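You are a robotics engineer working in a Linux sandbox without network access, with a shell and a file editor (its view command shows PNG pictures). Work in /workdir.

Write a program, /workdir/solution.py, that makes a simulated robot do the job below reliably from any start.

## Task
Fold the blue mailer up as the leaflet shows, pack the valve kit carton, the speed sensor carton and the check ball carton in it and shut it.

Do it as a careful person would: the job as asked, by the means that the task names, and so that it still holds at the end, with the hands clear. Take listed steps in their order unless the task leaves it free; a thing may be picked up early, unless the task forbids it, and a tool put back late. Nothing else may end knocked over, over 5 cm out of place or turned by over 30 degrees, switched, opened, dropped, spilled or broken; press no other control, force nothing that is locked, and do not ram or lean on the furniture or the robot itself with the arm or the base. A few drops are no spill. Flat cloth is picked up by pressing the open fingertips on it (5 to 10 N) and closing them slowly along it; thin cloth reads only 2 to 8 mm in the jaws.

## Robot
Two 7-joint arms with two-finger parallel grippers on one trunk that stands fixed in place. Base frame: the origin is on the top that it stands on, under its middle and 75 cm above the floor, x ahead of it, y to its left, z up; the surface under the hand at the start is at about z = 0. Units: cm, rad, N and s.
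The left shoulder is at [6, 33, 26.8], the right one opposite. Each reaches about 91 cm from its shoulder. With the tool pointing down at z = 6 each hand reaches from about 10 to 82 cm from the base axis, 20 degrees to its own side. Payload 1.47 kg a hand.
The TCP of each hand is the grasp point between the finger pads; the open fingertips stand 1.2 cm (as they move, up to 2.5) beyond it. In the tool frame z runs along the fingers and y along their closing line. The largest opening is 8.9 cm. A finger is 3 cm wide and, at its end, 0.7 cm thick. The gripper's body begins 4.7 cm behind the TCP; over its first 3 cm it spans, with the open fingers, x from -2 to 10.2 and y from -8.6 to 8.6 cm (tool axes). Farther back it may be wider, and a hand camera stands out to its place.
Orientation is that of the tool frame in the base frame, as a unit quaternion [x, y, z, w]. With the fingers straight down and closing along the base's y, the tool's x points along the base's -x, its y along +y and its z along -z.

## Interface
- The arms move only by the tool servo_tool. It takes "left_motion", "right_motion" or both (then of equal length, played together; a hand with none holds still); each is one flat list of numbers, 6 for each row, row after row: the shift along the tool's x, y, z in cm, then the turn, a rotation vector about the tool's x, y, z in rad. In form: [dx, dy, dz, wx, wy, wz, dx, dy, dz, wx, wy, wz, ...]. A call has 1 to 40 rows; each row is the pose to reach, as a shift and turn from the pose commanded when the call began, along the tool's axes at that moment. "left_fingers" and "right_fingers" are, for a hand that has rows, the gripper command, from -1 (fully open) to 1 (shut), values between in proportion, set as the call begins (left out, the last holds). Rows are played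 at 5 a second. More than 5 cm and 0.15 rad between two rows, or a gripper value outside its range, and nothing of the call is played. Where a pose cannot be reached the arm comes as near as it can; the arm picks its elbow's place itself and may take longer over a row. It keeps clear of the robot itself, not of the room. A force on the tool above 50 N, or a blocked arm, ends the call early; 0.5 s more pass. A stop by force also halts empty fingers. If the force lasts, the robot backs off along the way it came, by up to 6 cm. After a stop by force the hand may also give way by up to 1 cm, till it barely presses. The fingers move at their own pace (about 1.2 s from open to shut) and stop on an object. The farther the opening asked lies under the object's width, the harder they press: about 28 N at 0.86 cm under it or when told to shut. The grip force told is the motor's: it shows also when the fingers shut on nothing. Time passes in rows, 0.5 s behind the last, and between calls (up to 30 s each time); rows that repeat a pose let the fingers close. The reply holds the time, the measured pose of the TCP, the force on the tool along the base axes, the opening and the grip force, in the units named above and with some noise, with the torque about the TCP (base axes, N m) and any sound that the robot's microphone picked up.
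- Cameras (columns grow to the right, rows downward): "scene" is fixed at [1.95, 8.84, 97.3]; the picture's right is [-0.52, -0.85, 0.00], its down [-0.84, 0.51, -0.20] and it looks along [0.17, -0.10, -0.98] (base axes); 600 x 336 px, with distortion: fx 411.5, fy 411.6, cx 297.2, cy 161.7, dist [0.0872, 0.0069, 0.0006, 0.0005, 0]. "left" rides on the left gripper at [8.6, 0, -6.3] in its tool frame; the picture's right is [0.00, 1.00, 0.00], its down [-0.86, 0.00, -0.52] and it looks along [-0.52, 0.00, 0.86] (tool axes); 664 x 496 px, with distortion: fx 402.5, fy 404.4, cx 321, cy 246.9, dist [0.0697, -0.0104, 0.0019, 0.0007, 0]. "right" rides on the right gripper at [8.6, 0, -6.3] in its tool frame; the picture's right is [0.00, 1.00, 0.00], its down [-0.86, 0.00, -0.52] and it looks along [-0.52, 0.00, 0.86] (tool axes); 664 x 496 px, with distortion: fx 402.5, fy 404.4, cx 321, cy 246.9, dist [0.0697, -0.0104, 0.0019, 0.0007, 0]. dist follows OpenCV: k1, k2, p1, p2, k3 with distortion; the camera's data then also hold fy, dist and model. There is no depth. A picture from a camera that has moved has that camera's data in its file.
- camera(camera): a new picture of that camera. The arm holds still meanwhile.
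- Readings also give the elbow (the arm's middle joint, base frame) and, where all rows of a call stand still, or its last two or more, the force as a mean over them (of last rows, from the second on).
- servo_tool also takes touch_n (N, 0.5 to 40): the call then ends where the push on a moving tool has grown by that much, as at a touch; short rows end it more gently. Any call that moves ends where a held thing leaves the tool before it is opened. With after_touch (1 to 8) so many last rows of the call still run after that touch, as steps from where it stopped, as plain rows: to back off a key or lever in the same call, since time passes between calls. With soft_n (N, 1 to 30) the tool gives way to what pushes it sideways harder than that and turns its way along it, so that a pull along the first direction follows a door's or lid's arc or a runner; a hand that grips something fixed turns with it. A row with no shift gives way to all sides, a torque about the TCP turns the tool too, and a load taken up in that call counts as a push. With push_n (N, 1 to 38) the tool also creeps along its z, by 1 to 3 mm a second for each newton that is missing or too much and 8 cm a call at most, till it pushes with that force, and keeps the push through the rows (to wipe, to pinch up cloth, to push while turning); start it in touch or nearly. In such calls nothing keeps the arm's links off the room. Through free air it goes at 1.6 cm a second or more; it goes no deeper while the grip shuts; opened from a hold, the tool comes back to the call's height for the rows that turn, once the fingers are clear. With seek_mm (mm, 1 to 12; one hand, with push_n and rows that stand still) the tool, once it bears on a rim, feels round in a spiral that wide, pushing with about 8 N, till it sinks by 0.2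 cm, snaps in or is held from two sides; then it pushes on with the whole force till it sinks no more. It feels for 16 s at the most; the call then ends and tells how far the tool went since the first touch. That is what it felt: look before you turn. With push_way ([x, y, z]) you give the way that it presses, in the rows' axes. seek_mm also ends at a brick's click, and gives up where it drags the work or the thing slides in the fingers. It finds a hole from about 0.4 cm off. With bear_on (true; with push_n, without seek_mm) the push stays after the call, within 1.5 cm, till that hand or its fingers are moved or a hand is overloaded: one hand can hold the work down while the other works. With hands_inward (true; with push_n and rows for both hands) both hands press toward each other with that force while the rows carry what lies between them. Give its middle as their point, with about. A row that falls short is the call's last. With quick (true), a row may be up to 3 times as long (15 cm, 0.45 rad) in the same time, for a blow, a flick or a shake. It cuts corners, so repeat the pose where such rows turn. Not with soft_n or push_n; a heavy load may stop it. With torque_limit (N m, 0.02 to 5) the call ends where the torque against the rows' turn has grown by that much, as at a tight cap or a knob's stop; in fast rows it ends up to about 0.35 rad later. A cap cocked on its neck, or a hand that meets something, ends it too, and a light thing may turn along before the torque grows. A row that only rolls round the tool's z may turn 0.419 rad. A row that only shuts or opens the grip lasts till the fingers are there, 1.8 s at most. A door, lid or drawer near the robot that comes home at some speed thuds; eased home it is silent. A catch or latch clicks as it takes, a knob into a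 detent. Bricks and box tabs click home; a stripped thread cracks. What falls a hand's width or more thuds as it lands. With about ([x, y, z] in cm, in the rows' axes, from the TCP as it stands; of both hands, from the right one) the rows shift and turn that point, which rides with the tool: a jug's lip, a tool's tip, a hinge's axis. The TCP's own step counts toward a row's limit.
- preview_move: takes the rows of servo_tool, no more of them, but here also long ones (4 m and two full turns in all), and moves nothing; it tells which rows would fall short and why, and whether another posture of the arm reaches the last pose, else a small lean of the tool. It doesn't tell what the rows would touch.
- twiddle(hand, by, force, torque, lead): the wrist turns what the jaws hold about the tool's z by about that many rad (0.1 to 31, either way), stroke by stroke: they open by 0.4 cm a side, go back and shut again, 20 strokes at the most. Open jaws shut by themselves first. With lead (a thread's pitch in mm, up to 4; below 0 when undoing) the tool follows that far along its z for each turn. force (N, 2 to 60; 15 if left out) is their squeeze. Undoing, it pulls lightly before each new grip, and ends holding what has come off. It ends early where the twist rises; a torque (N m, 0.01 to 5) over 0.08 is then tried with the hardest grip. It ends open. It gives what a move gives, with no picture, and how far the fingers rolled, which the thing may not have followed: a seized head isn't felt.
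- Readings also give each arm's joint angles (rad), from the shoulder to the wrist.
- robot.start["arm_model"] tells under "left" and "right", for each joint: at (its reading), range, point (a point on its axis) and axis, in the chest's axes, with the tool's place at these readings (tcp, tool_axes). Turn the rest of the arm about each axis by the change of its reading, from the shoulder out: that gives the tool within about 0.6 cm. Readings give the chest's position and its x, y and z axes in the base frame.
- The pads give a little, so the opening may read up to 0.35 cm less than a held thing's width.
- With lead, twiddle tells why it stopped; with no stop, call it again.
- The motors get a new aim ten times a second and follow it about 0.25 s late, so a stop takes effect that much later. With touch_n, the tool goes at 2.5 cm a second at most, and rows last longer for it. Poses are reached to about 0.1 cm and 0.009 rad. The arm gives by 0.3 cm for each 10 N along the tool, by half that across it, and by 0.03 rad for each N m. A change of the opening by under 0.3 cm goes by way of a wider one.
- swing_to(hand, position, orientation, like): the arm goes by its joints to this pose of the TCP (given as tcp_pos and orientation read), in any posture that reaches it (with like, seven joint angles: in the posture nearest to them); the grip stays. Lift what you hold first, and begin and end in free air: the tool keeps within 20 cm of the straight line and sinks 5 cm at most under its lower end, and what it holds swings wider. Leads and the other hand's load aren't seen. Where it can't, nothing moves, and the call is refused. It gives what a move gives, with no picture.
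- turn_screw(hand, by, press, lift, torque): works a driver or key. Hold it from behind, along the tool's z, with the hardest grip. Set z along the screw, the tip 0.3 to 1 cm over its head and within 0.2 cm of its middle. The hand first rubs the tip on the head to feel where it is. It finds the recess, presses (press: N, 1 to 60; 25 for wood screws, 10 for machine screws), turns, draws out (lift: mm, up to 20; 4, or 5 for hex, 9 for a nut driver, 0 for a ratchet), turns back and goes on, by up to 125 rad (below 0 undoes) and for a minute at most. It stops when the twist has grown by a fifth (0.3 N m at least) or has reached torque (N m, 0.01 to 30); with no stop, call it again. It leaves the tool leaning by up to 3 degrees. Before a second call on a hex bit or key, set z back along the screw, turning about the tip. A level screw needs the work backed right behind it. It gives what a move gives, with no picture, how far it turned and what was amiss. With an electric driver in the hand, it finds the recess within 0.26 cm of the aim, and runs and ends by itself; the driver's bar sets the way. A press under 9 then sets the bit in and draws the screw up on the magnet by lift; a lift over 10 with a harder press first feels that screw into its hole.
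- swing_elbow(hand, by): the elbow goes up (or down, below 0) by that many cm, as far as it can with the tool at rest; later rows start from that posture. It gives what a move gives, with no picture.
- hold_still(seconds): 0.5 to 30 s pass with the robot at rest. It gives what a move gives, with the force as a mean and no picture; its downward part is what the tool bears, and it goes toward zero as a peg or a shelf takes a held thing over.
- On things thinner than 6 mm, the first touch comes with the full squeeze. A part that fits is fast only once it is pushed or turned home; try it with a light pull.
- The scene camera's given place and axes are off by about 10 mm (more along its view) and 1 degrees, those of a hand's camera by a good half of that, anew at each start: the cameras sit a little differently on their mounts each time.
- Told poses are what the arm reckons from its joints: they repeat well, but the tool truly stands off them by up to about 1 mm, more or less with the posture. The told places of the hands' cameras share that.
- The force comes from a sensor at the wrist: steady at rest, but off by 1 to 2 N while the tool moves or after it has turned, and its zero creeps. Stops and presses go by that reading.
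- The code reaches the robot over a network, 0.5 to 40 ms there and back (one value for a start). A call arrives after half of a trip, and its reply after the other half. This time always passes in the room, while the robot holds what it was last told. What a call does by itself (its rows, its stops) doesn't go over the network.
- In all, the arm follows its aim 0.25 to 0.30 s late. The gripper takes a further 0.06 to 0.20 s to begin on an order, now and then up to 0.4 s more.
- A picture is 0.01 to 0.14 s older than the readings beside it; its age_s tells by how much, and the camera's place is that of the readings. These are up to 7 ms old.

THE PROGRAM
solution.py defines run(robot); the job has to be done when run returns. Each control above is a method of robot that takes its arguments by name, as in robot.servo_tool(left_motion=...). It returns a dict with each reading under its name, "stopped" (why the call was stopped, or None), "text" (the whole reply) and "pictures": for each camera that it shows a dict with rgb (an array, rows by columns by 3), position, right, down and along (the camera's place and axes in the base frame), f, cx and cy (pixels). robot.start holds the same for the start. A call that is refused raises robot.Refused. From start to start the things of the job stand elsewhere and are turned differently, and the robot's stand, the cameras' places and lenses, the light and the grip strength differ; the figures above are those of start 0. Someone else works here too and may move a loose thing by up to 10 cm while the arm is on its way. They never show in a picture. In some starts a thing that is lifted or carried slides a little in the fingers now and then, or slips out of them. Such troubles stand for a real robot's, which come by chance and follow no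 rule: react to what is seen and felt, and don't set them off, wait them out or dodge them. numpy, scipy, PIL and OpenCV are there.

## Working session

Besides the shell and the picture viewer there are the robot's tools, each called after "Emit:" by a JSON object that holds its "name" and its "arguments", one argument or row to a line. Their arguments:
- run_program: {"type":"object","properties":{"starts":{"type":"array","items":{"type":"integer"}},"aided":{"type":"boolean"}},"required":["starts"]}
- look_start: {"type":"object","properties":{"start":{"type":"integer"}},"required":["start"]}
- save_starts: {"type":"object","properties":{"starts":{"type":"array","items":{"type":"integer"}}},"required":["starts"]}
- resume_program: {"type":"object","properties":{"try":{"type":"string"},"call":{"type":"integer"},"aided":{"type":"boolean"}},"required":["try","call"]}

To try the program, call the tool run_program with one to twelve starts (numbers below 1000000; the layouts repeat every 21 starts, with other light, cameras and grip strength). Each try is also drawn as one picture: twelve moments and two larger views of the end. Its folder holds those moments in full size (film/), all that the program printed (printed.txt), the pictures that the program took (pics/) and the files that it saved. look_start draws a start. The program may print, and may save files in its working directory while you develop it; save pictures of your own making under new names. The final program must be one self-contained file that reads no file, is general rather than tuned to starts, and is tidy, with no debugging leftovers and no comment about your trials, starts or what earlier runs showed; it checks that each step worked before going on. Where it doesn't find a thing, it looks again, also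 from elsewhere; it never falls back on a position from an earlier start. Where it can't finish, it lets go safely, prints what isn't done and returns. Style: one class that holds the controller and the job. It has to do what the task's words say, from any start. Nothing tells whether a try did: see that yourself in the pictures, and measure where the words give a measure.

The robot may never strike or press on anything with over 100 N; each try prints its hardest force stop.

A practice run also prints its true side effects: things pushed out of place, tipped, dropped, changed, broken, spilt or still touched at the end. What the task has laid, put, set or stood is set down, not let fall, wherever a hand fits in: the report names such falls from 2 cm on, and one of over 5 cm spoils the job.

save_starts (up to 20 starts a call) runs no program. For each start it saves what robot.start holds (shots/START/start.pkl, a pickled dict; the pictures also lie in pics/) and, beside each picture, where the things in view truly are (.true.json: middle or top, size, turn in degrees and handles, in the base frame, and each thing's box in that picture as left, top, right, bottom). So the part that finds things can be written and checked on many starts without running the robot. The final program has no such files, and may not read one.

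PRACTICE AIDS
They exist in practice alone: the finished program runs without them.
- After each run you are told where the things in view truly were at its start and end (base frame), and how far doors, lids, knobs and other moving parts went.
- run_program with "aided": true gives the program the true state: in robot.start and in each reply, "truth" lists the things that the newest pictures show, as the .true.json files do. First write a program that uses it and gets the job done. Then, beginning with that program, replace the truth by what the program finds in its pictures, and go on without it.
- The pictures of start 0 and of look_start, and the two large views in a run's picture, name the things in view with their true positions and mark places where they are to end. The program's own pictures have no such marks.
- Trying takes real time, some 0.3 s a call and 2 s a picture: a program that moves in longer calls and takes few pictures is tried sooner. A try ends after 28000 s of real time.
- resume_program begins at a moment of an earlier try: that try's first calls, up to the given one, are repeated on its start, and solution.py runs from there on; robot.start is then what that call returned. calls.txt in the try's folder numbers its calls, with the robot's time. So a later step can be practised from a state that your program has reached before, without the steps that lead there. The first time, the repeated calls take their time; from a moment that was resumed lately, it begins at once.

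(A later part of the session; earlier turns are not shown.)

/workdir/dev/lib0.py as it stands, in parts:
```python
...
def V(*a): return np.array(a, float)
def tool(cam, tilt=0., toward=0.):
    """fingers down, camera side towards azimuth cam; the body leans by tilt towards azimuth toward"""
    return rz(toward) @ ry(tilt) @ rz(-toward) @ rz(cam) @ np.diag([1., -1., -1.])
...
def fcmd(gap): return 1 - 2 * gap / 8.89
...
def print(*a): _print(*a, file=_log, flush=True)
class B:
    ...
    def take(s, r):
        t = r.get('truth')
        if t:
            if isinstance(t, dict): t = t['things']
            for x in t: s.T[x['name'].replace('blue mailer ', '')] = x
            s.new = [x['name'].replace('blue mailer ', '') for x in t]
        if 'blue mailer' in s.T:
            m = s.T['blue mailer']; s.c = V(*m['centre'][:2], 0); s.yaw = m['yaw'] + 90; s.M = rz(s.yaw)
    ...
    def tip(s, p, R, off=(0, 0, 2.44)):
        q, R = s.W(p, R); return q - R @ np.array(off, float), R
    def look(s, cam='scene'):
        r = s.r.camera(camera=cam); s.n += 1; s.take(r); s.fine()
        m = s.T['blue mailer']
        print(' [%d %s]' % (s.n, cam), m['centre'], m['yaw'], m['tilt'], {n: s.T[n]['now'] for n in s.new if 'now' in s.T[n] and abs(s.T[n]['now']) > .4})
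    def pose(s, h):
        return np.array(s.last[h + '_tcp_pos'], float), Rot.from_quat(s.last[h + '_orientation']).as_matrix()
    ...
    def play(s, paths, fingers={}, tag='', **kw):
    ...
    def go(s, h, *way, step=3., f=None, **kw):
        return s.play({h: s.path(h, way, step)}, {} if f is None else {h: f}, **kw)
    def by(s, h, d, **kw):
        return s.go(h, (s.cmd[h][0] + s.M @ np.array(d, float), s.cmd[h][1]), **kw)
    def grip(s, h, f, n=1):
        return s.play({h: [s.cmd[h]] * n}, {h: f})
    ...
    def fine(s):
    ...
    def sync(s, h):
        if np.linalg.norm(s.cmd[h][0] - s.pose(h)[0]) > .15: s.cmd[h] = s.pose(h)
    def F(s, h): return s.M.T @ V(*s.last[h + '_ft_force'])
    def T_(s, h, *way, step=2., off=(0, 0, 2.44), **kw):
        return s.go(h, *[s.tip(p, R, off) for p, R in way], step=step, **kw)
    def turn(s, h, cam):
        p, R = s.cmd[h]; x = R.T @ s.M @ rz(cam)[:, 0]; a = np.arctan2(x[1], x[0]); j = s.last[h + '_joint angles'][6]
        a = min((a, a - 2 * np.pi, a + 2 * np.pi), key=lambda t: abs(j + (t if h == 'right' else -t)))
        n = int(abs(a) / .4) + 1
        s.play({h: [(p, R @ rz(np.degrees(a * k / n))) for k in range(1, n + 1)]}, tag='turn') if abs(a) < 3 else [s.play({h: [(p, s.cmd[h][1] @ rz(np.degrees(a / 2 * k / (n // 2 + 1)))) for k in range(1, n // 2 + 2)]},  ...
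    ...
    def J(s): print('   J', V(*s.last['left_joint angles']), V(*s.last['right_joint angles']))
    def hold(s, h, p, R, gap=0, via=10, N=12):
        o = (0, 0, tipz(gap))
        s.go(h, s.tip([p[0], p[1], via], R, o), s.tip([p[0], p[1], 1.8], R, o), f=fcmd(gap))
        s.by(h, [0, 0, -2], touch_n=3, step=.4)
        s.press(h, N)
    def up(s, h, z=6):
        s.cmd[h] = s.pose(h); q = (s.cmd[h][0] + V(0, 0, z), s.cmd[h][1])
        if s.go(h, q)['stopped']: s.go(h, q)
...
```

```bash
cd /workdir && dev/x <<'EOF'
def run(robot):
    b = B(robot); b.look()
    b.hold('right', [1.5, -20.3], tool(-90), gap=4, via=3, N=20); b.look()
    def arc(a, r, lean):
        t = np.radians(a); R = tool(90, lean, 0)
        return V(5.4 + r * np.cos(t) + .9*np.sin(t) + .3, 1, .15 + r * np.sin(t) - .6*np.cos(t)), R
    b.T_('left', ([12, 1, 26], tool(90, 10, 0)), ([12, 1, 15], tool(90, 10, 0)), f=1)
    b.T_('left', arc(85, 14, 15), arc(95, 13, 15), arc(105, 11, 15), arc(115, 8, 15), arc(125, 5.5, 10), arc(132, 5.5, 5), tag='push'); b.look()
    for a in (138, 144, 150, 156, 162, 168, 174):
        b.T_('left', arc(a, 5.5, 0), tag='press', step=.3); b.look()
        if np.linalg.norm(b.F('left')) > 30: break
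    b.T_('left', arc(132, 5.5, 5), arc(125, 5.5, 10), arc(115, 8, 15), arc(105, 11, 15), arc(85, 14, 15), ([12, 1, 15], tool(90, 10, 0)), ([12, 1, 26], tool(90, 10, 0))); b.look()
EOF
```

```text
(no output)
```

Emit:
{"name": "resume_program", "arguments": {
  "try": "runs/028_start0",
  "call": 108,
  "aided": true
}}

```text
start 0: the program ran to its end; ended at 173 s after 24 calls; force stops 0; side effects: parts mailer right inner is still touched; picture: runs/029_start0/film.png
truly, at the start (base frame, cm): blue mailer middle [13.0, -0.9, 0.2], turned -92.0 degrees; valve kit carton middle [23.6, 23.8, 0.9], turned -110.0 degrees; blue mailer inside top [13.4, -0.9, 0.3], turned -92.0 degrees; speed sensor carton middle [32.5, -20.9, 0.9], turned 63.0 degrees; check ball carton middle [23.1, -22.9, 0.8], turned 168.0 degrees; leaflet middle [51.6, 3.6, 13.3], turned -95.0 degrees; blue mailer left lid wing middle [30.3, 9.1, 0.2], turned to 0.0 degrees (shut 90.0, open 0.0); blue mailer tuck flap middle [38.0, -1.7, 0.2], turned to 0.0 degrees (shut 90.0, open 0.0); blue mailer lid middle [29.9, -1.4, 0.2], turned to 0.0 degrees (shut 90.0, open 0.0); blue mailer left back ear middle [21.8, 10.2, 0.2], turned to -0.0 degrees (shut 90.0, open 0.0); blue mailer back wall middle [21.6, -1.2, 0.2], turned to -0.0 degrees (shut 90.0, open 0.0); blue mailer right lid wing middle [29.6, -11.9, 0.2], turned to 0.0 degrees (shut 90.0, open 0.0); blue mailer right back ear middle [21.0, -12.5, 0.2], turned to -0.0 degrees (shut 90.0, open 0.0); blue mailer left outer wall middle [13.4, 11.6, 0.2], turned to 0.0 degrees (shut 90.0, open 0.0); blue mailer left wall top middle [13.5, 15.1, 0.2], turned to -0.0 degrees (shut 90.0, open 0.0); blue mailer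 left inner wall middle [13.6, 18.5, 0.2], turned to -0.0 degrees (shut 90.0, open 0.0)
truly, at the end (base frame, cm): blue mailer middle [23.7, 0.2, 0.2], turned -85.0 degrees; valve kit carton middle [33.0, 33.0, 0.9], turned 179.0 degrees; blue mailer inside top [24.1, 0.2, 0.3], turned -85.0 degrees; speed sensor carton middle [37.9, -29.9, 0.9], turned 0.0 degrees; blue mailer right inner wall middle [25.5, -19.2, 0.2], turned to 0.2 degrees (shut 90.0, open 0.0); blue mailer right wall top middle [25.2, -15.7, 0.2], turned to -0.1 degrees (shut 90.0, open 0.0); blue mailer right outer wall middle [24.9, -12.3, 0.2], turned to -0.0 degrees (shut 90.0, open 0.0); blue mailer right back ear middle [30.8, -10.5, 3.2], turned to -16.1 degrees (shut 90.0, open 0.0); blue mailer right lid wing middle [28.1, -9.9, 11.3], turned to 8.6 degrees (shut 90.0, open 0.0); blue mailer right front ear middle [16.4, -12.0, 0.2], turned to 0.2 degrees (shut 90.0, open 0.0); blue mailer tuck flap middle [25.6, 0.4, 19.1], turned to -16.3 degrees (shut 90.0, open 0.0); blue mailer lid middle [27.4, 0.5, 11.4], turned to 19.7 degrees (shut 90.0, open 0.0); blue mailer back wall middle [29.1, 0.7, 3.3], turned to 89.2 degrees (shut 90.0, open 0.0); blue mailer left lid wing middle [26.4, 11.0, 11.4], turned to 0.1 degrees (shut 90.0, open 0.0); blue mailer front wall middle [15.2, -0.6, 0.2], turned to 0.0 degrees (shut 90.0, open 0.0); leaflet middle [51.6, 3.6, 13.3], turned -95.0 degrees
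truly, parts that move: blue mailer left lid wing turns from 90 (shut) to 0 (open) degrees: 0 at the start, 0 to 0.1 on the way, 0.1 at the end; blue mailer tuck flap turns from 90 (shut) to 0 (open) degrees: 0 at the start, -83.3 to 32.9 on the way, -16.3 at the end; blue mailer lid turns from 90 (shut) to 0 (open) degrees: 0 at the start, 0 to 46.1 on the way, 19.7 at the end; blue mailer left back ear turns from 90 (shut) to 0 (open) degrees: -0 at the start, -36.7 to 0.2 on the way, -16.1 at the end; blue mailer back wall turns from 90 (shut) to 0 (open) degrees: -0 at the start, -0 to 152.3 on the way, 89.2 at the end; blue mailer right lid wing turns from 90 (shut) to 0 (open) degrees: 0 at the start, 0 to 8.6 on the way, 8.6 at the end; blue mailer right back ear turns from 90 (shut) to 0 (open) degrees: -0 at the start, -36.7 to 0.4 on the way, -16.1 at the end; blue mailer left outer wall turns from 90 (shut) to 0 (open) degrees: 0 at the start, 0 to 0.4 on the way, 0.1 at the end
```

```bash
cd /workdir && dev/l "cut -c1-230"; tail -1 runs/029_start0/calls.txt
```

```text
/workdir/runs/029_start0
07:44:03
 [1 scene] [23.7, 0.2, 0.2] -85.0 0 {'tuck flap': -15.7, 'right lid wing': 8.6, 'right back ear': -3.4, 'lid': 20.3, 'back wall': 72.8, 'left back ear': -3.4}
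4 press r tip [  1.63 -20.3    0.26] err [ 0.09  0.01 -0.09] F [-3.56 -3.69 18.5 ] gap 4.15 
 [5 scene] [23.7, 0.2, 0.2] -85.0 0 {'tuck flap': -15.7, 'right back ear': -3.4, 'right lid wing': 8.6, 'lid': 20.3, 'back wall': 72.8, 'left back ear': -3.4}
7 push l tip [2.68 1.01 4.67] err [-0.    0.    0.01] F [1.52 0.16 0.2 ] gap 0.0 
 [8 scene] [23.7, 0.2, 0.2] -85.0 0 {'back wall': 126.7, 'lid': 20.2, 'right back ear': -3.4, 'left back ear': -3.4, 'right lid wing': 8.6, 'tuck flap': -16.2}
9 press l tip [2.26 1.05 4.37] err [0.05 0.04 0.07] F [ 1.4  -0.03  0.6 ] gap 0.0 
 [10 scene] [23.7, 0.2, 0.2] -85.0 0 {'back wall': 132.5, 'lid': 20.2, 'right back ear': -3.4, 'left back ear': -3.4, 'right lid wing': 8.6, 'tuck flap': -16.2}
11 press l tip [1.85 1.03 4.06] err [0.07 0.02 0.17] F [ 2.38 -0.32  1.7 ] gap 0.0 
 [12 scene] [23.7, 0.2, 0.2] -85.0 0 {'back wall': 137.2, 'lid': 20.2, 'right back ear': -3.8, 'left back ear': -3.8, 'right lid wing': 8.6, 'tuck flap': -16.2}
13 press l tip [1.61 1.03 3.78] err [0.22 0.02 0.34] F [4.63 1.17 5.8 ] gap 0.0 
 [14 scene] [23.7, 0.2, 0.2] -85.0 0 {'back wall': 140.4, 'lid': 20.2, 'right back ear': -7.0, 'left back ear': -7.0, 'right lid wing': 8.6, 'tuck flap': -16.2}
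15 press l tip [1.38 1.03 3.49] err [0.33 0.02 0.53] F [ 4.5  5.1 13. ] gap 0.0 
 [16 scene] [23.7, 0.2, 0.2] -85.0 0 {'back wall': 143.5, 'lid': 20.2, 'right back ear': -13.1, 'left back ear': -13.1, 'right lid wing': 8.6, 'tuck flap': -16.2}
17 press l tip [1.21 1.03 3.21] err [0.45 0.02 0.77] F [ 5.61  8.41 19.5 ] gap 0.0 
 [18 scene] [23.7, 0.2, 0.2] -85.0 0 {'back wall': 146.5, 'lid': 20.2, 'right back ear': -20.2, 'left back ear': -20.2, 'right lid wing': 8.6, 'tuck flap': -16.2}
19 press l tip [1.07 0.99 2.97] err [ 0.54 -0.02  1.07] F [ 6.59 10.23 26.1 ] gap 0.0 
 [20 scene] [23.7, 0.2, 0.2] -85.0 0 {'back wall': 149.3, 'lid': 20.2, 'right back ear': -27.7, 'left back ear': -27.7, 'right lid wing': 8.6, 'tuck flap': -16.2}
21 press l tip [0.97 0.93 2.71] err [ 0.62 -0.08  1.37] F [ 6.54 12.95 33.3 ] gap 0.0 
 [22 scene] [23.7, 0.2, 0.2] -85.0 0 {'back wall': 152.3, 'lid': 20.2, 'right back ear': -36.7, 'left back ear': -36.7, 'right lid wing': 8.6, 'tuck flap': -16.2}
 [24 scene] [23.7, 0.2, 0.2] -85.0 0 {'right back ear': -16.1, 'right lid wing': 8.6, 'tuck flap': -16.3, 'lid': 19.7, 'back wall': 89.2}
132 173.3 s camera
```

```bash
cd /workdir
cat >> dev/lib0.py <<'EOF'
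    def push(s, h, n, way, rows=6, **kw):
        return s.play({h: [s.cmd[h]] * rows}, push_n=n, push_way=[float(v) for v in s.cmd[h][1].T @ s.M @ V(*way)], tag='push', **kw)
    def lift(s, h, edge, out, L, R, N=6, via=8, top=88, half=1.5):
        out = V(*out, 0); e = V(*edge, 0) + out * (half + .6)
        s.go(h, s.tip(e + V(0, 0, via), R), s.tip(e + V(0, 0, .9), R), f=1)
        s.by(h, [0, 0, -2], touch_n=2, step=.3)
        home = s.cmd[h]
        for rho, angles in ((0, (2, 5, 9, 13, 17, 21, 25, 29, 33)), (7, (9, 12, 16, 20, 25, 30, 36, 42, 48, 54, 60, 67, 74, 81, 88))):
            if rho == 0:
                s.push(h, N, -out)
                p0, R0 = s.cmd[h]; pre = N / 15; p0 = p0 + s.M @ out * 0; s.cmd[h] = (p0 - s.M @ out * pre, R0)
            def at(d, z): return p0 + s.M @ (out * d + V(0, 0, z)), R0
            def arc(a):
                r = L - pre * np.interp(a, [25, 60], [1, .3]); t = np.radians(a); t0 = np.radians(rho)
                return at(r * np.cos(t) - L * np.cos(t0), max(0, r * np.sin(min(t, 1.0)) - L * np.sin(t0)))
            if rho: s.play({h: [arc(rho)] * 2}, tag='pre')
            s.play({h: [arc(a) for a in angles if a <= top]}, tag='bite'); s.look()
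            if rho == 0: s.play({h: [at(-.4, 3), at(.6, 3), at(.6, 1.5), at(.6, .3), at(.6, 0)]}, tag='down'); s.look()
EOF
sed -i "s/{n: s.T\[n\]\['now'\] for n in s.new if 'now' in s.T\[n\] and abs(s.T\[n\]\['now'\]) > .4}/s.angles()/" dev/lib0.py
cat >> dev/lib0.py <<'EOF'
    def angles(s):
        o = []; s.old = getattr(s, 'old', {})
        for n in s.new:
            if 'now' in s.T[n] and abs(s.T[n]['now'] - s.old.get(n, 0)) > 1.5:
                s.old[n] = s.T[n]['now']; o.append('%s %.0f' % (n.replace('left ', 'L').replace('right ', 'R').replace(' wall', '').replace('tuck ', '').replace('lid w', 'w'), s.old[n]))
        return ', '.join(o)
EOF
dev/x <<'EOF'
def run(robot):
    b = B(robot); b.look()
    b.up('right', 3)
    b.hold('right', [1.5, -20.3], tool(-90), gap=4, via=3, N=20)
    def arc(a, r=16.85):
        t = np.radians(a); R = tool(90, np.interp(a, [70, 115, 170], [0, 15, 15]), 180)
        return V(5.4 + r * np.cos(t), 3.5, .15 + r * np.sin(t)) - R[:, 2] * 1.15, R
    b.T_('left', *[arc(a) for a in range(60, 131, 5)], *[arc(a) for a in range(125, 64, -5)], tag='arc'); b.look()
    b.grip('left', fcmd(4), 3); b.by('left', [0, 0, 7]); b.look()
    def arc(a, r, lean, sg=1, v=1):
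        t = np.radians(a); R = tool(90, lean, 0 if sg > 0 else 180)
        return V(sg * (5.4 + r * np.cos(t) + .9*np.sin(t) + .3), v, .15 + r * np.sin(t) - .6*np.cos(t)), R
    b.T_('left', ([15, 1, 24], tool(90, 10, 0)), ([15, 1, 14.5], tool(90, 10, 0)), f=1); b.look()
    b.T_('left', arc(70, 15, 15), arc(85, 14, 15), arc(95, 13, 15), arc(105, 11, 15), arc(115, 8, 15), arc(125, 5.5, 10), arc(136, 5.5, 5), tag='push'); b.look()
    b.push('left', 30, (-.4, 0, -.92), rows=10); b.look()
    b.by('left', [.6, 0, 1.6]); b.sync('left')
    b.T_('left', arc(125, 5.5, 10), arc(115, 8, 15), arc(105, 11, 15), arc(85, 14, 15), ([12, 1, 15], tool(90, 10, 0)), ([12, 1, 27], tool(90, 10, 0))); b.look()
    b.T_('left', ([0, 12, 27], tool(90)), ([-12, 12, 20], tool(0)))
    b.up('right', 10); b.sync('right')
    b.hold('right', [-1, -4], tool(-90, 12, -90), gap=4, via=10, N=28); b.look()
    b.lift('left', [-11.8, 5.5], (-1, 0), 6.4, tool(0), top=81)
EOF
```

```text
(no output)
```

Emit:
{"name": "resume_program", "arguments": {
  "try": "runs/026_start0",
  "call": 83,
  "aided": true
}}

```text
start 0: the program ran to its end; ended at 183 s after 37 calls; force stops 0; side effects: parts mailer is still touched; picture: runs/030_start0/film.png
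truly, at the start (base frame, cm): blue mailer middle [13.0, -0.9, 0.2], turned -92.0 degrees; valve kit carton middle [23.6, 23.8, 0.9], turned -110.0 degrees; blue mailer inside top [13.4, -0.9, 0.3], turned -92.0 degrees; speed sensor carton middle [32.5, -20.9, 0.9], turned 63.0 degrees; check ball carton middle [23.1, -22.9, 0.8], turned 168.0 degrees; leaflet middle [51.6, 3.6, 13.3], turned -95.0 degrees; blue mailer left lid wing middle [30.3, 9.1, 0.2], turned to 0.0 degrees (shut 90.0, open 0.0); blue mailer tuck flap middle [38.0, -1.7, 0.2], turned to 0.0 degrees (shut 90.0, open 0.0); blue mailer lid middle [29.9, -1.4, 0.2], turned to 0.0 degrees (shut 90.0, open 0.0); blue mailer left back ear middle [21.8, 10.2, 0.2], turned to -0.0 degrees (shut 90.0, open 0.0); blue mailer back wall middle [21.6, -1.2, 0.2], turned to -0.0 degrees (shut 90.0, open 0.0); blue mailer right lid wing middle [29.6, -11.9, 0.2], turned to 0.0 degrees (shut 90.0, open 0.0); blue mailer right back ear middle [21.0, -12.5, 0.2], turned to -0.0 degrees (shut 90.0, open 0.0); blue mailer left outer wall middle [13.4, 11.6, 0.2], turned to 0.0 degrees (shut 90.0, open 0.0); blue mailer left wall top middle [13.5, 15.1, 0.2], turned to -0.0 degrees (shut 90.0, open 0.0); blue mailer left inner wall middle [13.6, 18.5, 0.2], turned to -0.0 degrees (shut 90.0, open 0.0)
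truly, at the end (base frame, cm): blue mailer middle [26.0, 0.2, 0.2], turned -91.0 degrees; valve kit carton middle [33.0, 33.0, 0.9], turned 179.0 degrees; blue mailer inside top [26.4, 0.2, 0.3], turned -91.0 degrees; speed sensor carton middle [37.9, -29.9, 0.9], turned 0.0 degrees; blue mailer right outer wall middle [25.8, -12.3, 0.2], turned to 0.1 degrees (shut 90.0, open 0.0); blue mailer front wall middle [17.5, 0.3, 0.2], turned to 0.4 degrees (shut 90.0, open 0.0); blue mailer left front ear middle [17.7, 11.7, 0.2], turned to 0.5 degrees (shut 90.0, open 0.0); blue mailer back wall middle [33.3, 0.1, 2.6], turned to 51.8 degrees (shut 90.0, open 0.0); blue mailer right front ear middle [17.4, -11.1, 0.2], turned to 0.3 degrees (shut 90.0, open 0.0); blue mailer right back ear middle [33.1, -11.3, 2.5], turned to 0.4 degrees (shut 90.0, open 0.0); blue mailer right wall top middle [25.8, -15.8, 0.2], turned to -0.4 degrees (shut 90.0, open 0.0); blue mailer left outer wall middle [26.2, 12.7, 0.2], turned to 0.2 degrees (shut 90.0, open 0.0); blue mailer right inner wall middle [25.7, -19.2, 0.2], turned to 0.4 degrees (shut 90.0, open 0.0); blue mailer lid middle [38.5, 0.0, 9.3], turned to 0.5 degrees (shut 90.0, open 0.0); blue mailer right lid wing middle [38.1, -10.5, 9.5], turned to 8.6 degrees (shut 90.0, open 0.0); blue mailer left back ear middle [33.4, 11.4, 2.5], turned to 0.2 degrees (shut 90.0, open 0.0)
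truly, parts that move: blue mailer left lid wing turns from 90 (shut) to 0 (open) degrees: 0 at the start, 0 to 0.1 on the way, 0.1 at the end; blue mailer tuck flap turns from 90 (shut) to 0 (open) degrees: 0 at the start, 0 to 32.9 on the way, 4.8 at the end; blue mailer lid turns from 90 (shut) to 0 (open) degrees: 0 at the start, 0 to 3.5 on the way, 0.5 at the end; blue mailer left back ear turns from 90 (shut) to 0 (open) degrees: -0 at the start, -0 to 0.2 on the way, 0.2 at the end; blue mailer back wall turns from 90 (shut) to 0 (open) degrees: -0 at the start, -0 to 63.6 on the way, 51.8 at the end; blue mailer right lid wing turns from 90 (shut) to 0 (open) degrees: 0 at the start, 0 to 8.6 on the way, 8.6 at the end; blue mailer right back ear turns from 90 (shut) to 0 (open) degrees: -0 at the start, -0 to 0.4 on the way, 0.4 at the end; blue mailer left outer wall turns from 90 (shut) to 0 (open) degrees: 0 at the start, 0 to 0.4 on the way, 0.2 at the end
```

```bash
cd /workdir && dev/l "cut -c1-230"; tail -1 $(ls -d runs/* | tail -1)/calls.txt
```

```text
/workdir/runs/030_start0
08:12:07
 [1 scene] [25.7, 0.0, 0.2] -90.0 0 flap 33, lid 3, Rwing 9, back 54
6 press r tip [  1.53 -20.31   0.25] err [ 0.05  0.03 -0.1 ] F [-3.43 -4.38 18.8 ] gap 4.15 
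7 arc l tip [12.51  3.59 16.56] err [-0.    0.07 -0.01] F [-0.49  1.2  -0.9 ] gap 0.28 
 [8 scene] [25.7, 0.1, 0.2] -90.0 0 flap 23, back 63
 [11 scene] [25.8, 0.1, 0.2] -90.0 0 flap 5, lid 1, back 55
 [13 scene] [25.8, 0.1, 0.2] -90.0 0 back 52
14 push l tip [2.39 0.96 4.49] err [ 0.01 -0.02  0.07] F [-0.2 -0.4  0.4] gap 0.0 
 [15 scene] [25.8, 0.1, 0.2] -90.0 0 
16 push l tip [0.61 1.05 0.27] err [-1.79  0.06 -4.14] F [ 2.1 12.4 28.6] gap 0.0 
 [17 scene] [25.8, 0.1, 0.2] -90.0 0 
 [20 scene] [25.8, 0.1, 0.2] -90.0 0 
26 press r tip [-0.99 -4.01  0.53] err [ 0.09  0.02 -0.13] F [-4.5 -7.  30.2] gap 4.28 
 [27 scene] [25.8, 0.1, 0.2] -90.0 0 
30 push l tip [-13.16   5.64   0.03] err [ 0.74  0.05 -0.02] F [-5.6  0.8  1.5] gap 0.0 
31 bite l tip [-12.04   5.6    3.33] err [-0.19 -0.04 -0.  ] F [-0.  -0.1 -0.2] gap 0.0 
 [32 scene] [25.9, 0.2, 0.2] -90.0 0 
33 down l tip [-14.12   5.46   0.02] err [-0.21 -0.03 -0.01] F [0.  0.  0.2] gap 0.0 
 [34 scene] [25.9, 0.2, 0.2] -90.0 0 
35 pre l tip [-13.17   5.52   0.03] err [-0.26  0.03  0.  ] F [-2.21  0.68  0.8 ] gap 0.0 
36 bite l tip [-8.13  5.45  4.5 ] err [-0.2  -0.03 -0.03] F [-0.1  0.1 -0.2] gap 0.0 
 [37 scene] [26.0, 0.2, 0.2] -91.0 0 
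120 182.8 s camera
```

```bash
cd /workdir && sed -n 84,104p runs/030_start0/calls.txt; ls runs/030_start0/film; cat runs/030_start0/printed.txt | head; python3 - <<'EOF'
from PIL import Image
import glob
fs=sorted(glob.glob('runs/030_start0/film/*.png'))[1:7]
ims=[Image.open(f).convert('RGB') for f in fs]
print(ims[0].size)
W,H=ims[0].size
o=Image.new('RGB',(W*3//2*1,H))
o=Image.new('RGB',(W*3,H*2))
for k,i in enumerate(ims): o.paste(i,(W*(k%3),H*(k//3)))
o.resize((1500,int(1500*o.height/o.width))).save('tmp/m.png')
EOF
```

```text
84 126.5 s camera
85 127.5 s servo_tool
86 128.3 s servo_tool
87 129.3 s servo_tool
88 130.9 s servo_tool
89 133.1 s servo_tool
90 139.3 s servo_tool
91 139.3 s camera
92 141.1 s servo_tool
93 142.3 s servo_tool
94 142.3 s camera
95 144.3 s servo_tool
96 144.3 s camera
97 147.5 s servo_tool
98 147.5 s camera
99 150.1 s servo_tool
100 150.1 s camera
101 150.9 s servo_tool
102 155.3 s servo_tool
103 155.3 s camera
104 160.5 s servo_tool
00_126s.png
01_126s.png
02_139s.png
03_139s.png
04_142s.png
05_148s.png
06_150s.png
07_165s.png
08_169s.png
09_177s.png
10_183s.png
11_183s.png
(640, 400)
```

View /workdir/tmp/m.png

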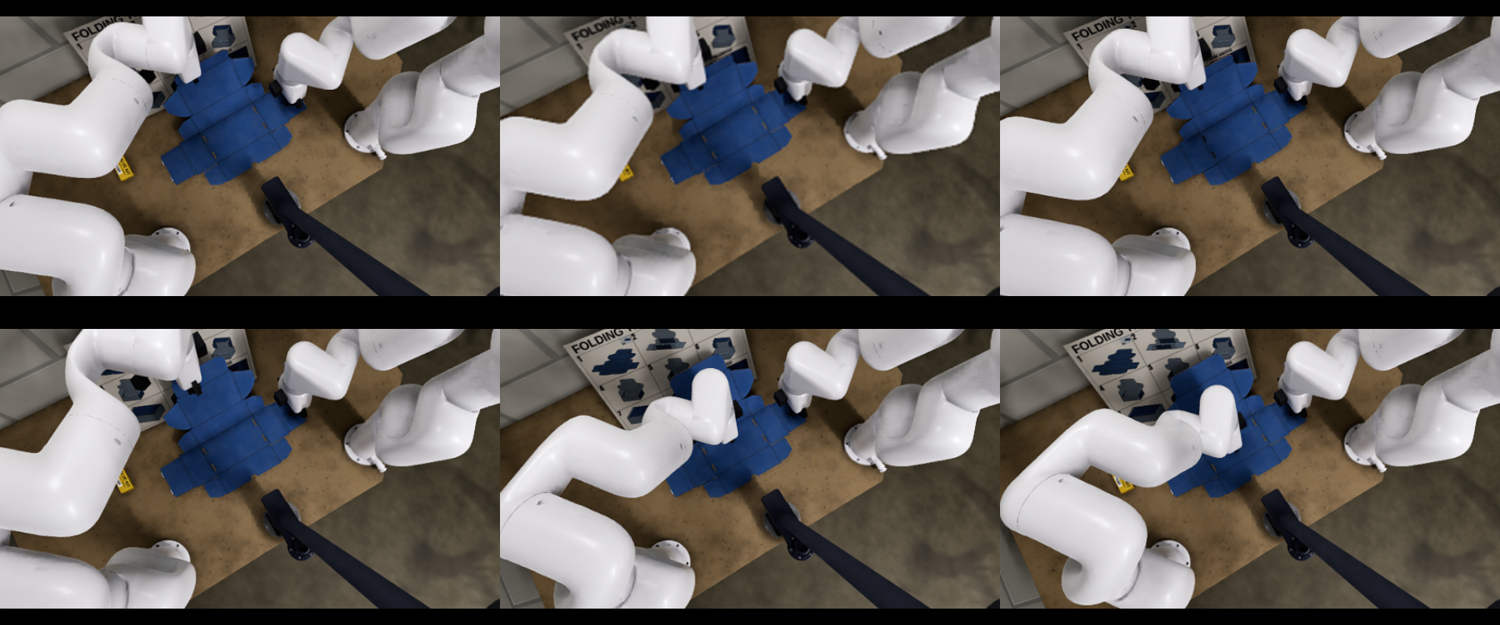

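```bash
cd /workdir
cat >> dev/lib0.py <<'EOF'
    def lift(s, h, edge, out, L, R, N=7, via=8, top=88, half=1.5):
        out = V(*out, 0); e = V(*edge, 0) + out * (half + .6)
        s.go(h, s.tip(e + V(0, 0, via), R), s.tip(e + V(0, 0, .9), R), f=1)
        s.by(h, [0, 0, -2], touch_n=2, step=.3)
        s.push(h, N, -out)
        p0, R0 = s.cmd[h]; way = [float(v) for v in R0.T @ s.M @ -out]
        def at(d, z): return p0 + s.M @ (out * d + V(0, 0, z)), R0
        def arc(a, rho=0):
            t = np.radians(a); t0 = np.radians(rho)
            return at(L * (np.cos(t) - np.cos(t0)), max(0, L * (np.sin(min(t, 1.0)) - np.sin(t0))))
        s.play({h: [arc(a) for a in (3, 7, 12, 17, 22, 27, 32, 37)]}, push_n=N, push_way=way, tag='bite'); s.look()
        s.play({h: [at(-.4, 3.5), at(.6, 3.5), at(.6, 1.5), at(.6, .3), at(.6, 0)]}, tag='down'); s.look()
        s.sync(h)
        s.play({h: [arc(a, 7) for a in (7, 12, 16, 20, 25, 30, 36, 42, 48, 54, 60, 67, 74, 81, 88) if a <= top]}, tag='bite2') if 0 else 0
        return at
EOF
dev/x <<'EOF'
def run(robot):
    b = B(robot); b.look()
    b.up('right', 3)
    b.hold('right', [1.5, -20.3], tool(-90), gap=4, via=3, N=20)
    def arc(a, r=16.85):
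        t = np.radians(a); R = tool(90, np.interp(a, [70, 115, 170], [0, 15, 15]), 180)
        return V(5.4 + r * np.cos(t), 3.5, .15 + r * np.sin(t)) - R[:, 2] * 1.15, R
    b.T_('left', *[arc(a) for a in range(60, 134, 5)], arc(133), *[arc(a) for a in range(125, 59, -5)], tag='arc'); b.look()
    b.grip('left', fcmd(4), 3); b.by('left', [0, 0, 7]); b.look()
    def arc(a, r, lean, sg=1, v=1):
        t = np.radians(a); R = tool(90, lean, 0 if sg > 0 else 180)
        return V(sg * (5.4 + r * np.cos(t) + .9*np.sin(t) + .3), v, .15 + r * np.sin(t) - .6*np.cos(t)), R
    b.T_('left', ([20.3, 1, 22], tool(90)), ([20.3, 1, 16.5], tool(90)), f=1); b.look()
    b.T_('left', arc(60, 19, 5), arc(70, 17, 10), arc(85, 14, 15), arc(95, 13, 15), arc(105, 11, 15), arc(115, 8, 15), arc(125, 5.5, 10), arc(136, 5.5, 5), tag='push'); b.look()
    b.push('left', 30, (-.4, 0, -.92), rows=8); b.look()
    b.by('left', [.6, 0, 1.6]); b.sync('left')
    b.T_('left', arc(125, 5.5, 10), arc(115, 8, 15), arc(105, 11, 15), arc(85, 14, 15), ([12, 1, 15], tool(90, 10, 0)), ([12, 1, 27], tool(90, 10, 0))); b.look()
    b.T_('left', ([0, 12, 27], tool(90)), ([-12, 12, 20], tool(0)))
    b.up('right', 10); b.sync('right')
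    b.hold('right', [-2, -4], tool(-90, 12, -90), gap=4, via=10, N=28); b.look()
    b.lift('left', [-11.8, 5.5], (-1, 0), 6.4, tool(0), top=81)
EOF
```

```text
(no output)
```

Emit:
{"name": "resume_program", "arguments": {
  "try": "runs/026_start0",
  "call": 83,
  "aided": true
}}

```text
start 0: the program ran to its end; ended at 179 s after 34 calls; force stops 0; side effects: parts mailer is still touched; parts mailer front is still touched; parts mailer right side is still touched; picture: runs/031_start0/film.png
truly, at the start (base frame, cm): blue mailer middle [13.0, -0.9, 0.2], turned -92.0 degrees; valve kit carton middle [23.6, 23.8, 0.9], turned -110.0 degrees; blue mailer inside top [13.4, -0.9, 0.3], turned -92.0 degrees; speed sensor carton middle [32.5, -20.9, 0.9], turned 63.0 degrees; check ball carton middle [23.1, -22.9, 0.8], turned 168.0 degrees; leaflet middle [51.6, 3.6, 13.3], turned -95.0 degrees; blue mailer left lid wing middle [30.3, 9.1, 0.2], turned to 0.0 degrees (shut 90.0, open 0.0); blue mailer tuck flap middle [38.0, -1.7, 0.2], turned to 0.0 degrees (shut 90.0, open 0.0); blue mailer lid middle [29.9, -1.4, 0.2], turned to 0.0 degrees (shut 90.0, open 0.0); blue mailer left back ear middle [21.8, 10.2, 0.2], turned to -0.0 degrees (shut 90.0, open 0.0); blue mailer back wall middle [21.6, -1.2, 0.2], turned to -0.0 degrees (shut 90.0, open 0.0); blue mailer right lid wing middle [29.6, -11.9, 0.2], turned to 0.0 degrees (shut 90.0, open 0.0); blue mailer right back ear middle [21.0, -12.5, 0.2], turned to -0.0 degrees (shut 90.0, open 0.0); blue mailer left outer wall middle [13.4, 11.6, 0.2], turned to 0.0 degrees (shut 90.0, open 0.0); blue mailer left wall top middle [13.5, 15.1, 0.2], turned to -0.0 degrees (shut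 90.0, open 0.0); blue mailer left inner wall middle [13.6, 18.5, 0.2], turned to -0.0 degrees (shut 90.0, open 0.0)
truly, at the end (base frame, cm): blue mailer middle [27.5, 4.4, 0.2], turned -82.0 degrees; valve kit carton middle [33.0, 33.0, 0.9], turned 179.0 degrees; blue mailer inside top [27.9, 4.5, 0.3], turned -82.0 degrees; speed sensor carton middle [37.9, -29.9, 0.9], turned 0.0 degrees; blue mailer right front ear middle [20.8, -8.0, 0.2], turned to 1.1 degrees (shut 90.0, open 0.0); blue mailer right outer wall middle [29.3, -7.9, 0.2], turned to 0.5 degrees (shut 90.0, open 0.0); blue mailer front wall middle [19.1, 3.2, 0.2], turned to 0.0 degrees (shut 90.0, open 0.0); blue mailer left front ear middle [17.5, 14.5, 0.2], turned to 0.7 degrees (shut 90.0, open 0.0); blue mailer right wall top middle [29.8, -11.4, 0.2], turned to -0.2 degrees (shut 90.0, open 0.0); blue mailer right back ear middle [35.6, -5.9, 2.9], turned to -2.9 degrees (shut 90.0, open 0.0); blue mailer right inner wall middle [30.3, -14.8, 0.2], turned to 0.3 degrees (shut 90.0, open 0.0); blue mailer back wall middle [33.9, 5.4, 3.1], turned to 69.2 degrees (shut 90.0, open 0.0); blue mailer right lid wing middle [35.2, -5.0, 11.1], turned to 10.9 degrees (shut 90.0, open 0.0); blue mailer left outer wall middle [25.7, 16.8, 0.2], turned to 0.0 degrees (shut 90.0, open 0.0); blue mailer lid middle [34.1, 5.4, 11.2], turned to 31.3 degrees (shut 90.0, open 0.0); blue mailer left wall top middle [25.2, 20.3, 0.2], turned to 0.0 degrees (shut 90.0, open 0.0)
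truly, parts that move: blue mailer left lid wing turns from 90 (shut) to 0 (open) degrees: 0 at the start, 0 to 0.1 on the way, 0.1 at the end; blue mailer tuck flap turns from 90 (shut) to 0 (open) degrees: 0 at the start, 0 to 32.9 on the way, 3.7 at the end; blue mailer lid turns from 90 (shut) to 0 (open) degrees: 0 at the start, 0 to 33.2 on the way, 31.3 at the end; blue mailer left back ear turns from 90 (shut) to 0 (open) degrees: -0 at the start, -14.8 to 0.2 on the way, -2.9 at the end; blue mailer back wall turns from 90 (shut) to 0 (open) degrees: -0 at the start, -0 to 144.4 on the way, 69.2 at the end; blue mailer right lid wing turns from 90 (shut) to 0 (open) degrees: 0 at the start, 0 to 11 on the way, 10.9 at the end; blue mailer right back ear turns from 90 (shut) to 0 (open) degrees: -0 at the start, -14.8 to 0.4 on the way, -2.9 at the end; blue mailer left outer wall turns from 90 (shut) to 0 (open) degrees: 0 at the start, 0 to 0.2 on the way, 0 at the end
```

```bash
cd /workdir && dev/l "cut -c1-230"; tail -1 $(ls -d runs/* | tail -1)/calls.txt
```

```text
/workdir/runs/031_start0
08:16:16
 [1 scene] [25.7, 0.0, 0.2] -90.0 0 flap 33, lid 3, Rwing 9, back 54
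6 press r tip [  1.53 -20.31   0.25] err [ 0.05  0.03 -0.1 ] F [-3.43 -4.38 18.8 ] gap 4.15 
7 arc l tip [13.82  3.57 15.85] err [ 0.    0.05 -0.04] F [-0.99  1.31 -0.7 ] gap 0.28 
 [8 scene] [25.8, 0.1, 0.2] -90.0 0 flap 28, back 58
 [11 scene] [25.8, 0.1, 0.2] -90.0 0 flap 5
 [13 scene] [25.8, 0.1, 0.2] -90.0 0 
14 push l tip [2.42 1.03 4.44] err [0.05 0.04 0.02] F [ 2.1 -0.6  0.8] gap 0.0 
 [15 scene] [25.7, 0.1, 0.2] -90.0 0 back 130, lid 33
16 push l tip [1.95 0.74 2.9 ] err [-0.52 -0.23 -1.52] F [ 5.23  5.68 26.8 ] gap 0.0 
 [17 scene] [25.7, 0.1, 0.2] -90.0 0 back 144, Rback ear -14, Lback ear -14
 [20 scene] [25.6, 0.1, 0.2] -89.0 0 Rback ear -3, lid 31, back 80
26 press r tip [-1.81 -3.98  0.51] err [ 0.1   0.04 -0.13] F [-4.38 -7.25 29.9 ] gap 4.28 
 [27 scene] [27.2, 4.5, 0.2] -80.0 0 back 69, Rwing 11, Lback ear -3
30 push l tip [-13.04   5.69   0.04] err [0.98 0.05 0.  ] F [-1.15  0.4  -0.1 ] gap 0.0 
31 bite l tip [-10.98   5.61   3.86] err [ 0.77 -0.09 -0.03] F [ 0.   0.  -0.2] gap 0.0 
 [32 scene] [27.5, 4.4, 0.2] -82.0 0 
33 down l tip [-14.13   5.49   0.02] err [-0.05  0.06 -0.02] F [ 0.08 -0.11  0.2 ] gap 0.0 
 [34 scene] [27.5, 4.4, 0.2] -82.0 0 
117 179.2 s camera
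```

```bash
cd /workdir && cat >> dev/lib0.py <<'EOF'
    def lift(s, h, edge, out, L, R, N=6, via=8, top=88, half=1.5):
        out = V(*out, 0); e = V(*edge, 0) + out * (half + .6)
        s.go(h, s.tip(e + V(0, 0, via), R), s.tip(e + V(0, 0, .9), R), f=1)
        s.by(h, [0, 0, -2], touch_n=2, step=.3)
        s.push(h, N, -out)
        p0, R0 = s.cmd[h]; way = [float(v) for v in R0.T @ s.M @ -out]
        def at(d, z): return p0 + s.M @ (out * d + V(0, 0, z)), R0
        def arc(a, rho=0):
            t = np.radians(a); t0 = np.radians(rho)
            return at(L * (np.cos(t) - np.cos(t0)), max(0, L * (np.sin(min(t, 1.0)) - np.sin(t0))))
        s.play({h: [arc(a) for a in (3, 7, 12, 17, 22, 27, 32, 37)]}, push_n=N, push_way=way, tag='bite'); s.look()
        return at
EOF
dev/x <<'EOF'
def run(robot):
    b = B(robot); b.look()
    b.T_('left', ([0, 12, 27], tool(90)), ([-12, 12, 20], tool(0)), f=1)
    b.up('right', 12); b.sync('right')
    b.T_('right', ([-3, -16, 14], tool(-90))); b.J()
    b.turn('right', 180); b.J()
    b.hold('right', [2.5, -5.5], tool(180), gap=4, via=10, N=28); b.look()
    at = b.lift('left', [-11.8, 5], (-1, 0), 6.4, tool(0, 8, 90))
EOF
grep -n camera runs/031_start0/calls.txt | tail -12 | head -4
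```

```text
78:78 120.1 s camera
83:83 126.4 s camera
84:84 126.5 s camera
91:91 139.9 s camera
```

Emit:
{"name": "resume_program", "arguments": {
  "try": "runs/031_start0",
  "call": 94,
  "aided": true
}}

```text
start 0: the program ran to its end; ended at 170 s after 16 calls; force stops 0; side effects: parts mailer is still touched; picture: runs/032_start0/film.png
truly, at the start (base frame, cm): blue mailer middle [13.0, -0.9, 0.2], turned -92.0 degrees; valve kit carton middle [23.6, 23.8, 0.9], turned -110.0 degrees; blue mailer inside top [13.4, -0.9, 0.3], turned -92.0 degrees; speed sensor carton middle [32.5, -20.9, 0.9], turned 63.0 degrees; check ball carton middle [23.1, -22.9, 0.8], turned 168.0 degrees; leaflet middle [51.6, 3.6, 13.3], turned -95.0 degrees; blue mailer left lid wing middle [30.3, 9.1, 0.2], turned to 0.0 degrees (shut 90.0, open 0.0); blue mailer tuck flap middle [38.0, -1.7, 0.2], turned to 0.0 degrees (shut 90.0, open 0.0); blue mailer lid middle [29.9, -1.4, 0.2], turned to 0.0 degrees (shut 90.0, open 0.0); blue mailer left back ear middle [21.8, 10.2, 0.2], turned to -0.0 degrees (shut 90.0, open 0.0); blue mailer back wall middle [21.6, -1.2, 0.2], turned to -0.0 degrees (shut 90.0, open 0.0); blue mailer right lid wing middle [29.6, -11.9, 0.2], turned to 0.0 degrees (shut 90.0, open 0.0); blue mailer right back ear middle [21.0, -12.5, 0.2], turned to -0.0 degrees (shut 90.0, open 0.0); blue mailer left outer wall middle [13.4, 11.6, 0.2], turned to 0.0 degrees (shut 90.0, open 0.0); blue mailer left wall top middle [13.5, 15.1, 0.2], turned to -0.0 degrees (shut 90.0, open 0.0); blue mailer left inner wall middle [13.6, 18.5, 0.2], turned to -0.0 degrees (shut 90.0, open 0.0)
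truly, at the end (base frame, cm): blue mailer middle [25.9, 0.2, 0.2], turned -91.0 degrees; valve kit carton middle [33.0, 33.0, 0.9], turned 179.0 degrees; blue mailer inside top [26.3, 0.2, 0.3], turned -91.0 degrees; speed sensor carton middle [37.9, -29.9, 0.9], turned 0.0 degrees; check ball carton middle [30.1, -34.9, 0.8], turned -180.0 degrees; blue mailer back wall middle [33.0, 0.1, 2.8], turned to 57.3 degrees (shut 90.0, open 0.0); blue mailer right back ear middle [32.8, -11.2, 2.7], turned to 0.4 degrees (shut 90.0, open 0.0); blue mailer right outer wall middle [25.8, -12.3, 0.2], turned to 0.1 degrees (shut 90.0, open 0.0); blue mailer front wall middle [17.4, 0.3, 0.2], turned to 0.4 degrees (shut 90.0, open 0.0); blue mailer right wall top middle [25.7, -15.8, 0.2], turned to -0.4 degrees (shut 90.0, open 0.0); blue mailer right front ear middle [17.4, -11.1, 0.2], turned to 0.4 degrees (shut 90.0, open 0.0); blue mailer right lid wing middle [37.1, -10.4, 10.1], turned to 8.6 degrees (shut 90.0, open 0.0); blue mailer lid middle [37.5, 0.1, 9.9], turned to 1.0 degrees (shut 90.0, open 0.0); blue mailer right inner wall middle [25.7, -19.2, 0.2], turned to 0.3 degrees (shut 90.0, open 0.0); blue mailer left outer wall middle [26.0, 12.7, 0.2], turned to 0.2 degrees (shut 90.0, open 0.0); blue mailer left wall top middle [26.1, 16.2, 0.2], turned to 0.0 degrees (shut 90.0, open 0.0)
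truly, parts that move: blue mailer left lid wing turns from 90 (shut) to 0 (open) degrees: 0 at the start, 0 to 0.1 on the way, 0.1 at the end; blue mailer tuck flap turns from 90 (shut) to 0 (open) degrees: 0 at the start, 0 to 32.9 on the way, 5.1 at the end; blue mailer lid turns from 90 (shut) to 0 (open) degrees: 0 at the start, 0 to 3.3 on the way, 1 at the end; blue mailer left back ear turns from 90 (shut) to 0 (open) degrees: -0 at the start, -0 to 0.2 on the way, 0.2 at the end; blue mailer back wall turns from 90 (shut) to 0 (open) degrees: -0 at the start, -0 to 60.4 on the way, 57.3 at the end; blue mailer right lid wing turns from 90 (shut) to 0 (open) degrees: 0 at the start, 0 to 8.6 on the way, 8.6 at the end; blue mailer right back ear turns from 90 (shut) to 0 (open) degrees: -0 at the start, -0 to 0.4 on the way, 0.4 at the end; blue mailer left outer wall turns from 90 (shut) to 0 (open) degrees: 0 at the start, 0 to 0.3 on the way, 0.2 at the end
```

```bash
cd /workdir && dev/l "cut -c1-230"; tail -1 $(ls -d runs/* | tail -1)/calls.txt
```

```text
/workdir/runs/032_start0
08:18:39
 [1 scene] [25.8, 0.1, 0.2] -90.0 0 flap 5, Rwing 9, back 58
   J [ 1.37 -0.94 -0.12  2.76 -0.1   1.32  1.32] [ 0.86 -0.8  -0.07  2.88 -0.05  1.06  2.4 ]
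6 turn r tip [ -2.95 -15.98  14.06] err [0.07 0.02 0.  ] F [-0.2  0.1 -0.2] gap 4.0 
7 turn r tip [ -2.94 -15.99  14.01] err [ 0.07  0.02 -0.05] F [0.  0.  0.1] gap 4.0 
   J [ 1.37 -0.94 -0.12  2.76 -0.1   1.32  1.32] [ 1.85 -1.28 -0.9   2.79 -0.85  1.51 -1.57]
10 press r tip [ 2.44 -5.36  0.28] err [ 0.01  0.16 -0.09] F [-2.9 -6.4 27.2] gap 4.28 
 [11 scene] [25.8, 0.1, 0.2] -90.0 0 
14 push l tip [-13.14   5.03   0.08] err [0.78 0.12 0.  ] F [-4.8  0.8  0.6] gap 0.0 
15 bite l tip [-11.14   4.93   3.93] err [ 0.7  -0.09 -0.  ] F [ 0.   0.1 -0.4] gap 0.0 
 [16 scene] [25.9, 0.2, 0.2] -91.0 0 
110 169.7 s camera
```

```bash
cd /workdir && dev/x <<'EOF'
def run(robot):
    b = B(robot); b.look()
    b.T_('left', ([0, 12, 27], tool(90)), ([-12, 12, 20], tool(0)), f=1)
    b.up('right', 12); b.sync('right')
    b.hold('right', [2, 0], tool(-90, 25, -90), gap=4, via=10, N=34); b.look()
    h = 'left'
    def ang():
        r = robot.camera(camera='scene'); b.take(r); b.fine(); p, R = b.pose(h)
        print('   z %.2f  edge z %.2f' % (p[2] - 2.44, 6.35 * np.sin(np.radians(b.T['front wall']['now']))), 'F', b.F(h), 'c', b.c[:2], round(b.yaw, 2))
    for P, R, dz in ((7, tool(0), 0), (12, tool(0), 0), (7, tool(0, 3, 0), 0), (7, tool(0, 3, 180), 0)):
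        b.sync(h)
        b.T_(h, ([-13.9, 3.5, 3], R), ([-13.9, 3.5, .7], R))
        b.by(h, [0, 0, -2], touch_n=2, step=.3)
        b.push(h, P, (1, 0, 0), rows=8); ang()
        for k in range(4):
            b.by(h, [.01 * k, 0, .25]); ang()
        b.by(h, [-1, 0, 2])
EOF
```

```text
(no output)
```

Emit:
{"name": "resume_program", "arguments": {
  "try": "runs/031_start0",
  "call": 94,
  "aided": true
}}

```text
start 0: the program ran to its end; ended at 193 s after 60 calls; force stops 1, the hardest at 50 N; side effects: parts mailer is still touched; picture: runs/033_start0/film.png
truly, at the start (base frame, cm): blue mailer middle [13.0, -0.9, 0.2], turned -92.0 degrees; valve kit carton middle [23.6, 23.8, 0.9], turned -110.0 degrees; blue mailer inside top [13.4, -0.9, 0.3], turned -92.0 degrees; speed sensor carton middle [32.5, -20.9, 0.9], turned 63.0 degrees; check ball carton middle [23.1, -22.9, 0.8], turned 168.0 degrees; leaflet middle [51.6, 3.6, 13.3], turned -95.0 degrees; blue mailer left lid wing middle [30.3, 9.1, 0.2], turned to 0.0 degrees (shut 90.0, open 0.0); blue mailer tuck flap middle [38.0, -1.7, 0.2], turned to 0.0 degrees (shut 90.0, open 0.0); blue mailer lid middle [29.9, -1.4, 0.2], turned to 0.0 degrees (shut 90.0, open 0.0); blue mailer left back ear middle [21.8, 10.2, 0.2], turned to -0.0 degrees (shut 90.0, open 0.0); blue mailer back wall middle [21.6, -1.2, 0.2], turned to -0.0 degrees (shut 90.0, open 0.0); blue mailer right lid wing middle [29.6, -11.9, 0.2], turned to 0.0 degrees (shut 90.0, open 0.0); blue mailer right back ear middle [21.0, -12.5, 0.2], turned to -0.0 degrees (shut 90.0, open 0.0); blue mailer left outer wall middle [13.4, 11.6, 0.2], turned to 0.0 degrees (shut 90.0, open 0.0); blue mailer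 left wall top middle [13.5, 15.1, 0.2], turned to -0.0 degrees (shut 90.0, open 0.0); blue mailer left inner wall middle [13.6, 18.5, 0.2], turned to -0.0 degrees (shut 90.0, open 0.0)
truly, at the end (base frame, cm): blue mailer middle [27.4, 0.1, 0.2], turned -93.0 degrees; valve kit carton middle [33.0, 33.0, 0.9], turned 179.0 degrees; blue mailer inside top [27.8, 0.1, 0.3], turned -93.0 degrees; speed sensor carton middle [37.9, -29.9, 0.9], turned 0.0 degrees; blue mailer back wall middle [34.7, -0.3, 2.7], turned to 54.6 degrees (shut 90.0, open 0.0); blue mailer front wall middle [18.9, 0.6, 0.2], turned to 0.1 degrees (shut 90.0, open 0.0); blue mailer left front ear middle [19.7, 11.9, 0.2], turned to 0.5 degrees (shut 90.0, open 0.0); blue mailer right outer wall middle [26.7, -12.4, 0.2], turned to 0.1 degrees (shut 90.0, open 0.0); blue mailer right back ear middle [33.9, -11.7, 2.6], turned to 0.4 degrees (shut 90.0, open 0.0); blue mailer lid middle [39.5, -0.6, 9.6], turned to 0.8 degrees (shut 90.0, open 0.0); blue mailer left outer wall middle [28.1, 12.6, 0.2], turned to 0.0 degrees (shut 90.0, open 0.0); blue mailer left back ear middle [35.2, 11.1, 2.6], turned to 0.2 degrees (shut 90.0, open 0.0); blue mailer right front ear middle [18.4, -10.8, 0.2], turned to 0.8 degrees (shut 90.0, open 0.0); blue mailer right wall top middle [26.6, -15.9, 0.2], turned to -0.4 degrees (shut 90.0, open 0.0); blue mailer right lid wing middle [38.6, -11.0, 9.8], turned to 8.6 degrees (shut 90.0, open 0.0); blue mailer left wall top middle [28.3, 16.1, 0.2], turned to 0.0 degrees (shut 90.0, open 0.0)
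truly, parts that move: blue mailer left lid wing turns from 90 (shut) to 0 (open) degrees: 0 at the start, 0 to 0.1 on the way, 0.1 at the end; blue mailer tuck flap turns from 90 (shut) to 0 (open) degrees: 0 at the start, 0 to 5.1 on the way, 5.1 at the end; blue mailer lid turns from 90 (shut) to 0 (open) degrees: 0 at the start, 0 to 1.1 on the way, 0.8 at the end; blue mailer left back ear turns from 90 (shut) to 0 (open) degrees: -0 at the start, -0 to 0.2 on the way, 0.2 at the end; blue mailer back wall turns from 90 (shut) to 0 (open) degrees: -0 at the start, -0 to 57.7 on the way, 54.6 at the end; blue mailer right lid wing turns from 90 (shut) to 0 (open) degrees: 0 at the start, 0 to 8.6 on the way, 8.6 at the end; blue mailer right back ear turns from 90 (shut) to 0 (open) degrees: -0 at the start, -0 to 0.4 on the way, 0.4 at the end; blue mailer left outer wall turns from 90 (shut) to 0 (open) degrees: 0 at the start, 0 to 0.3 on the way, 0 at the end
```

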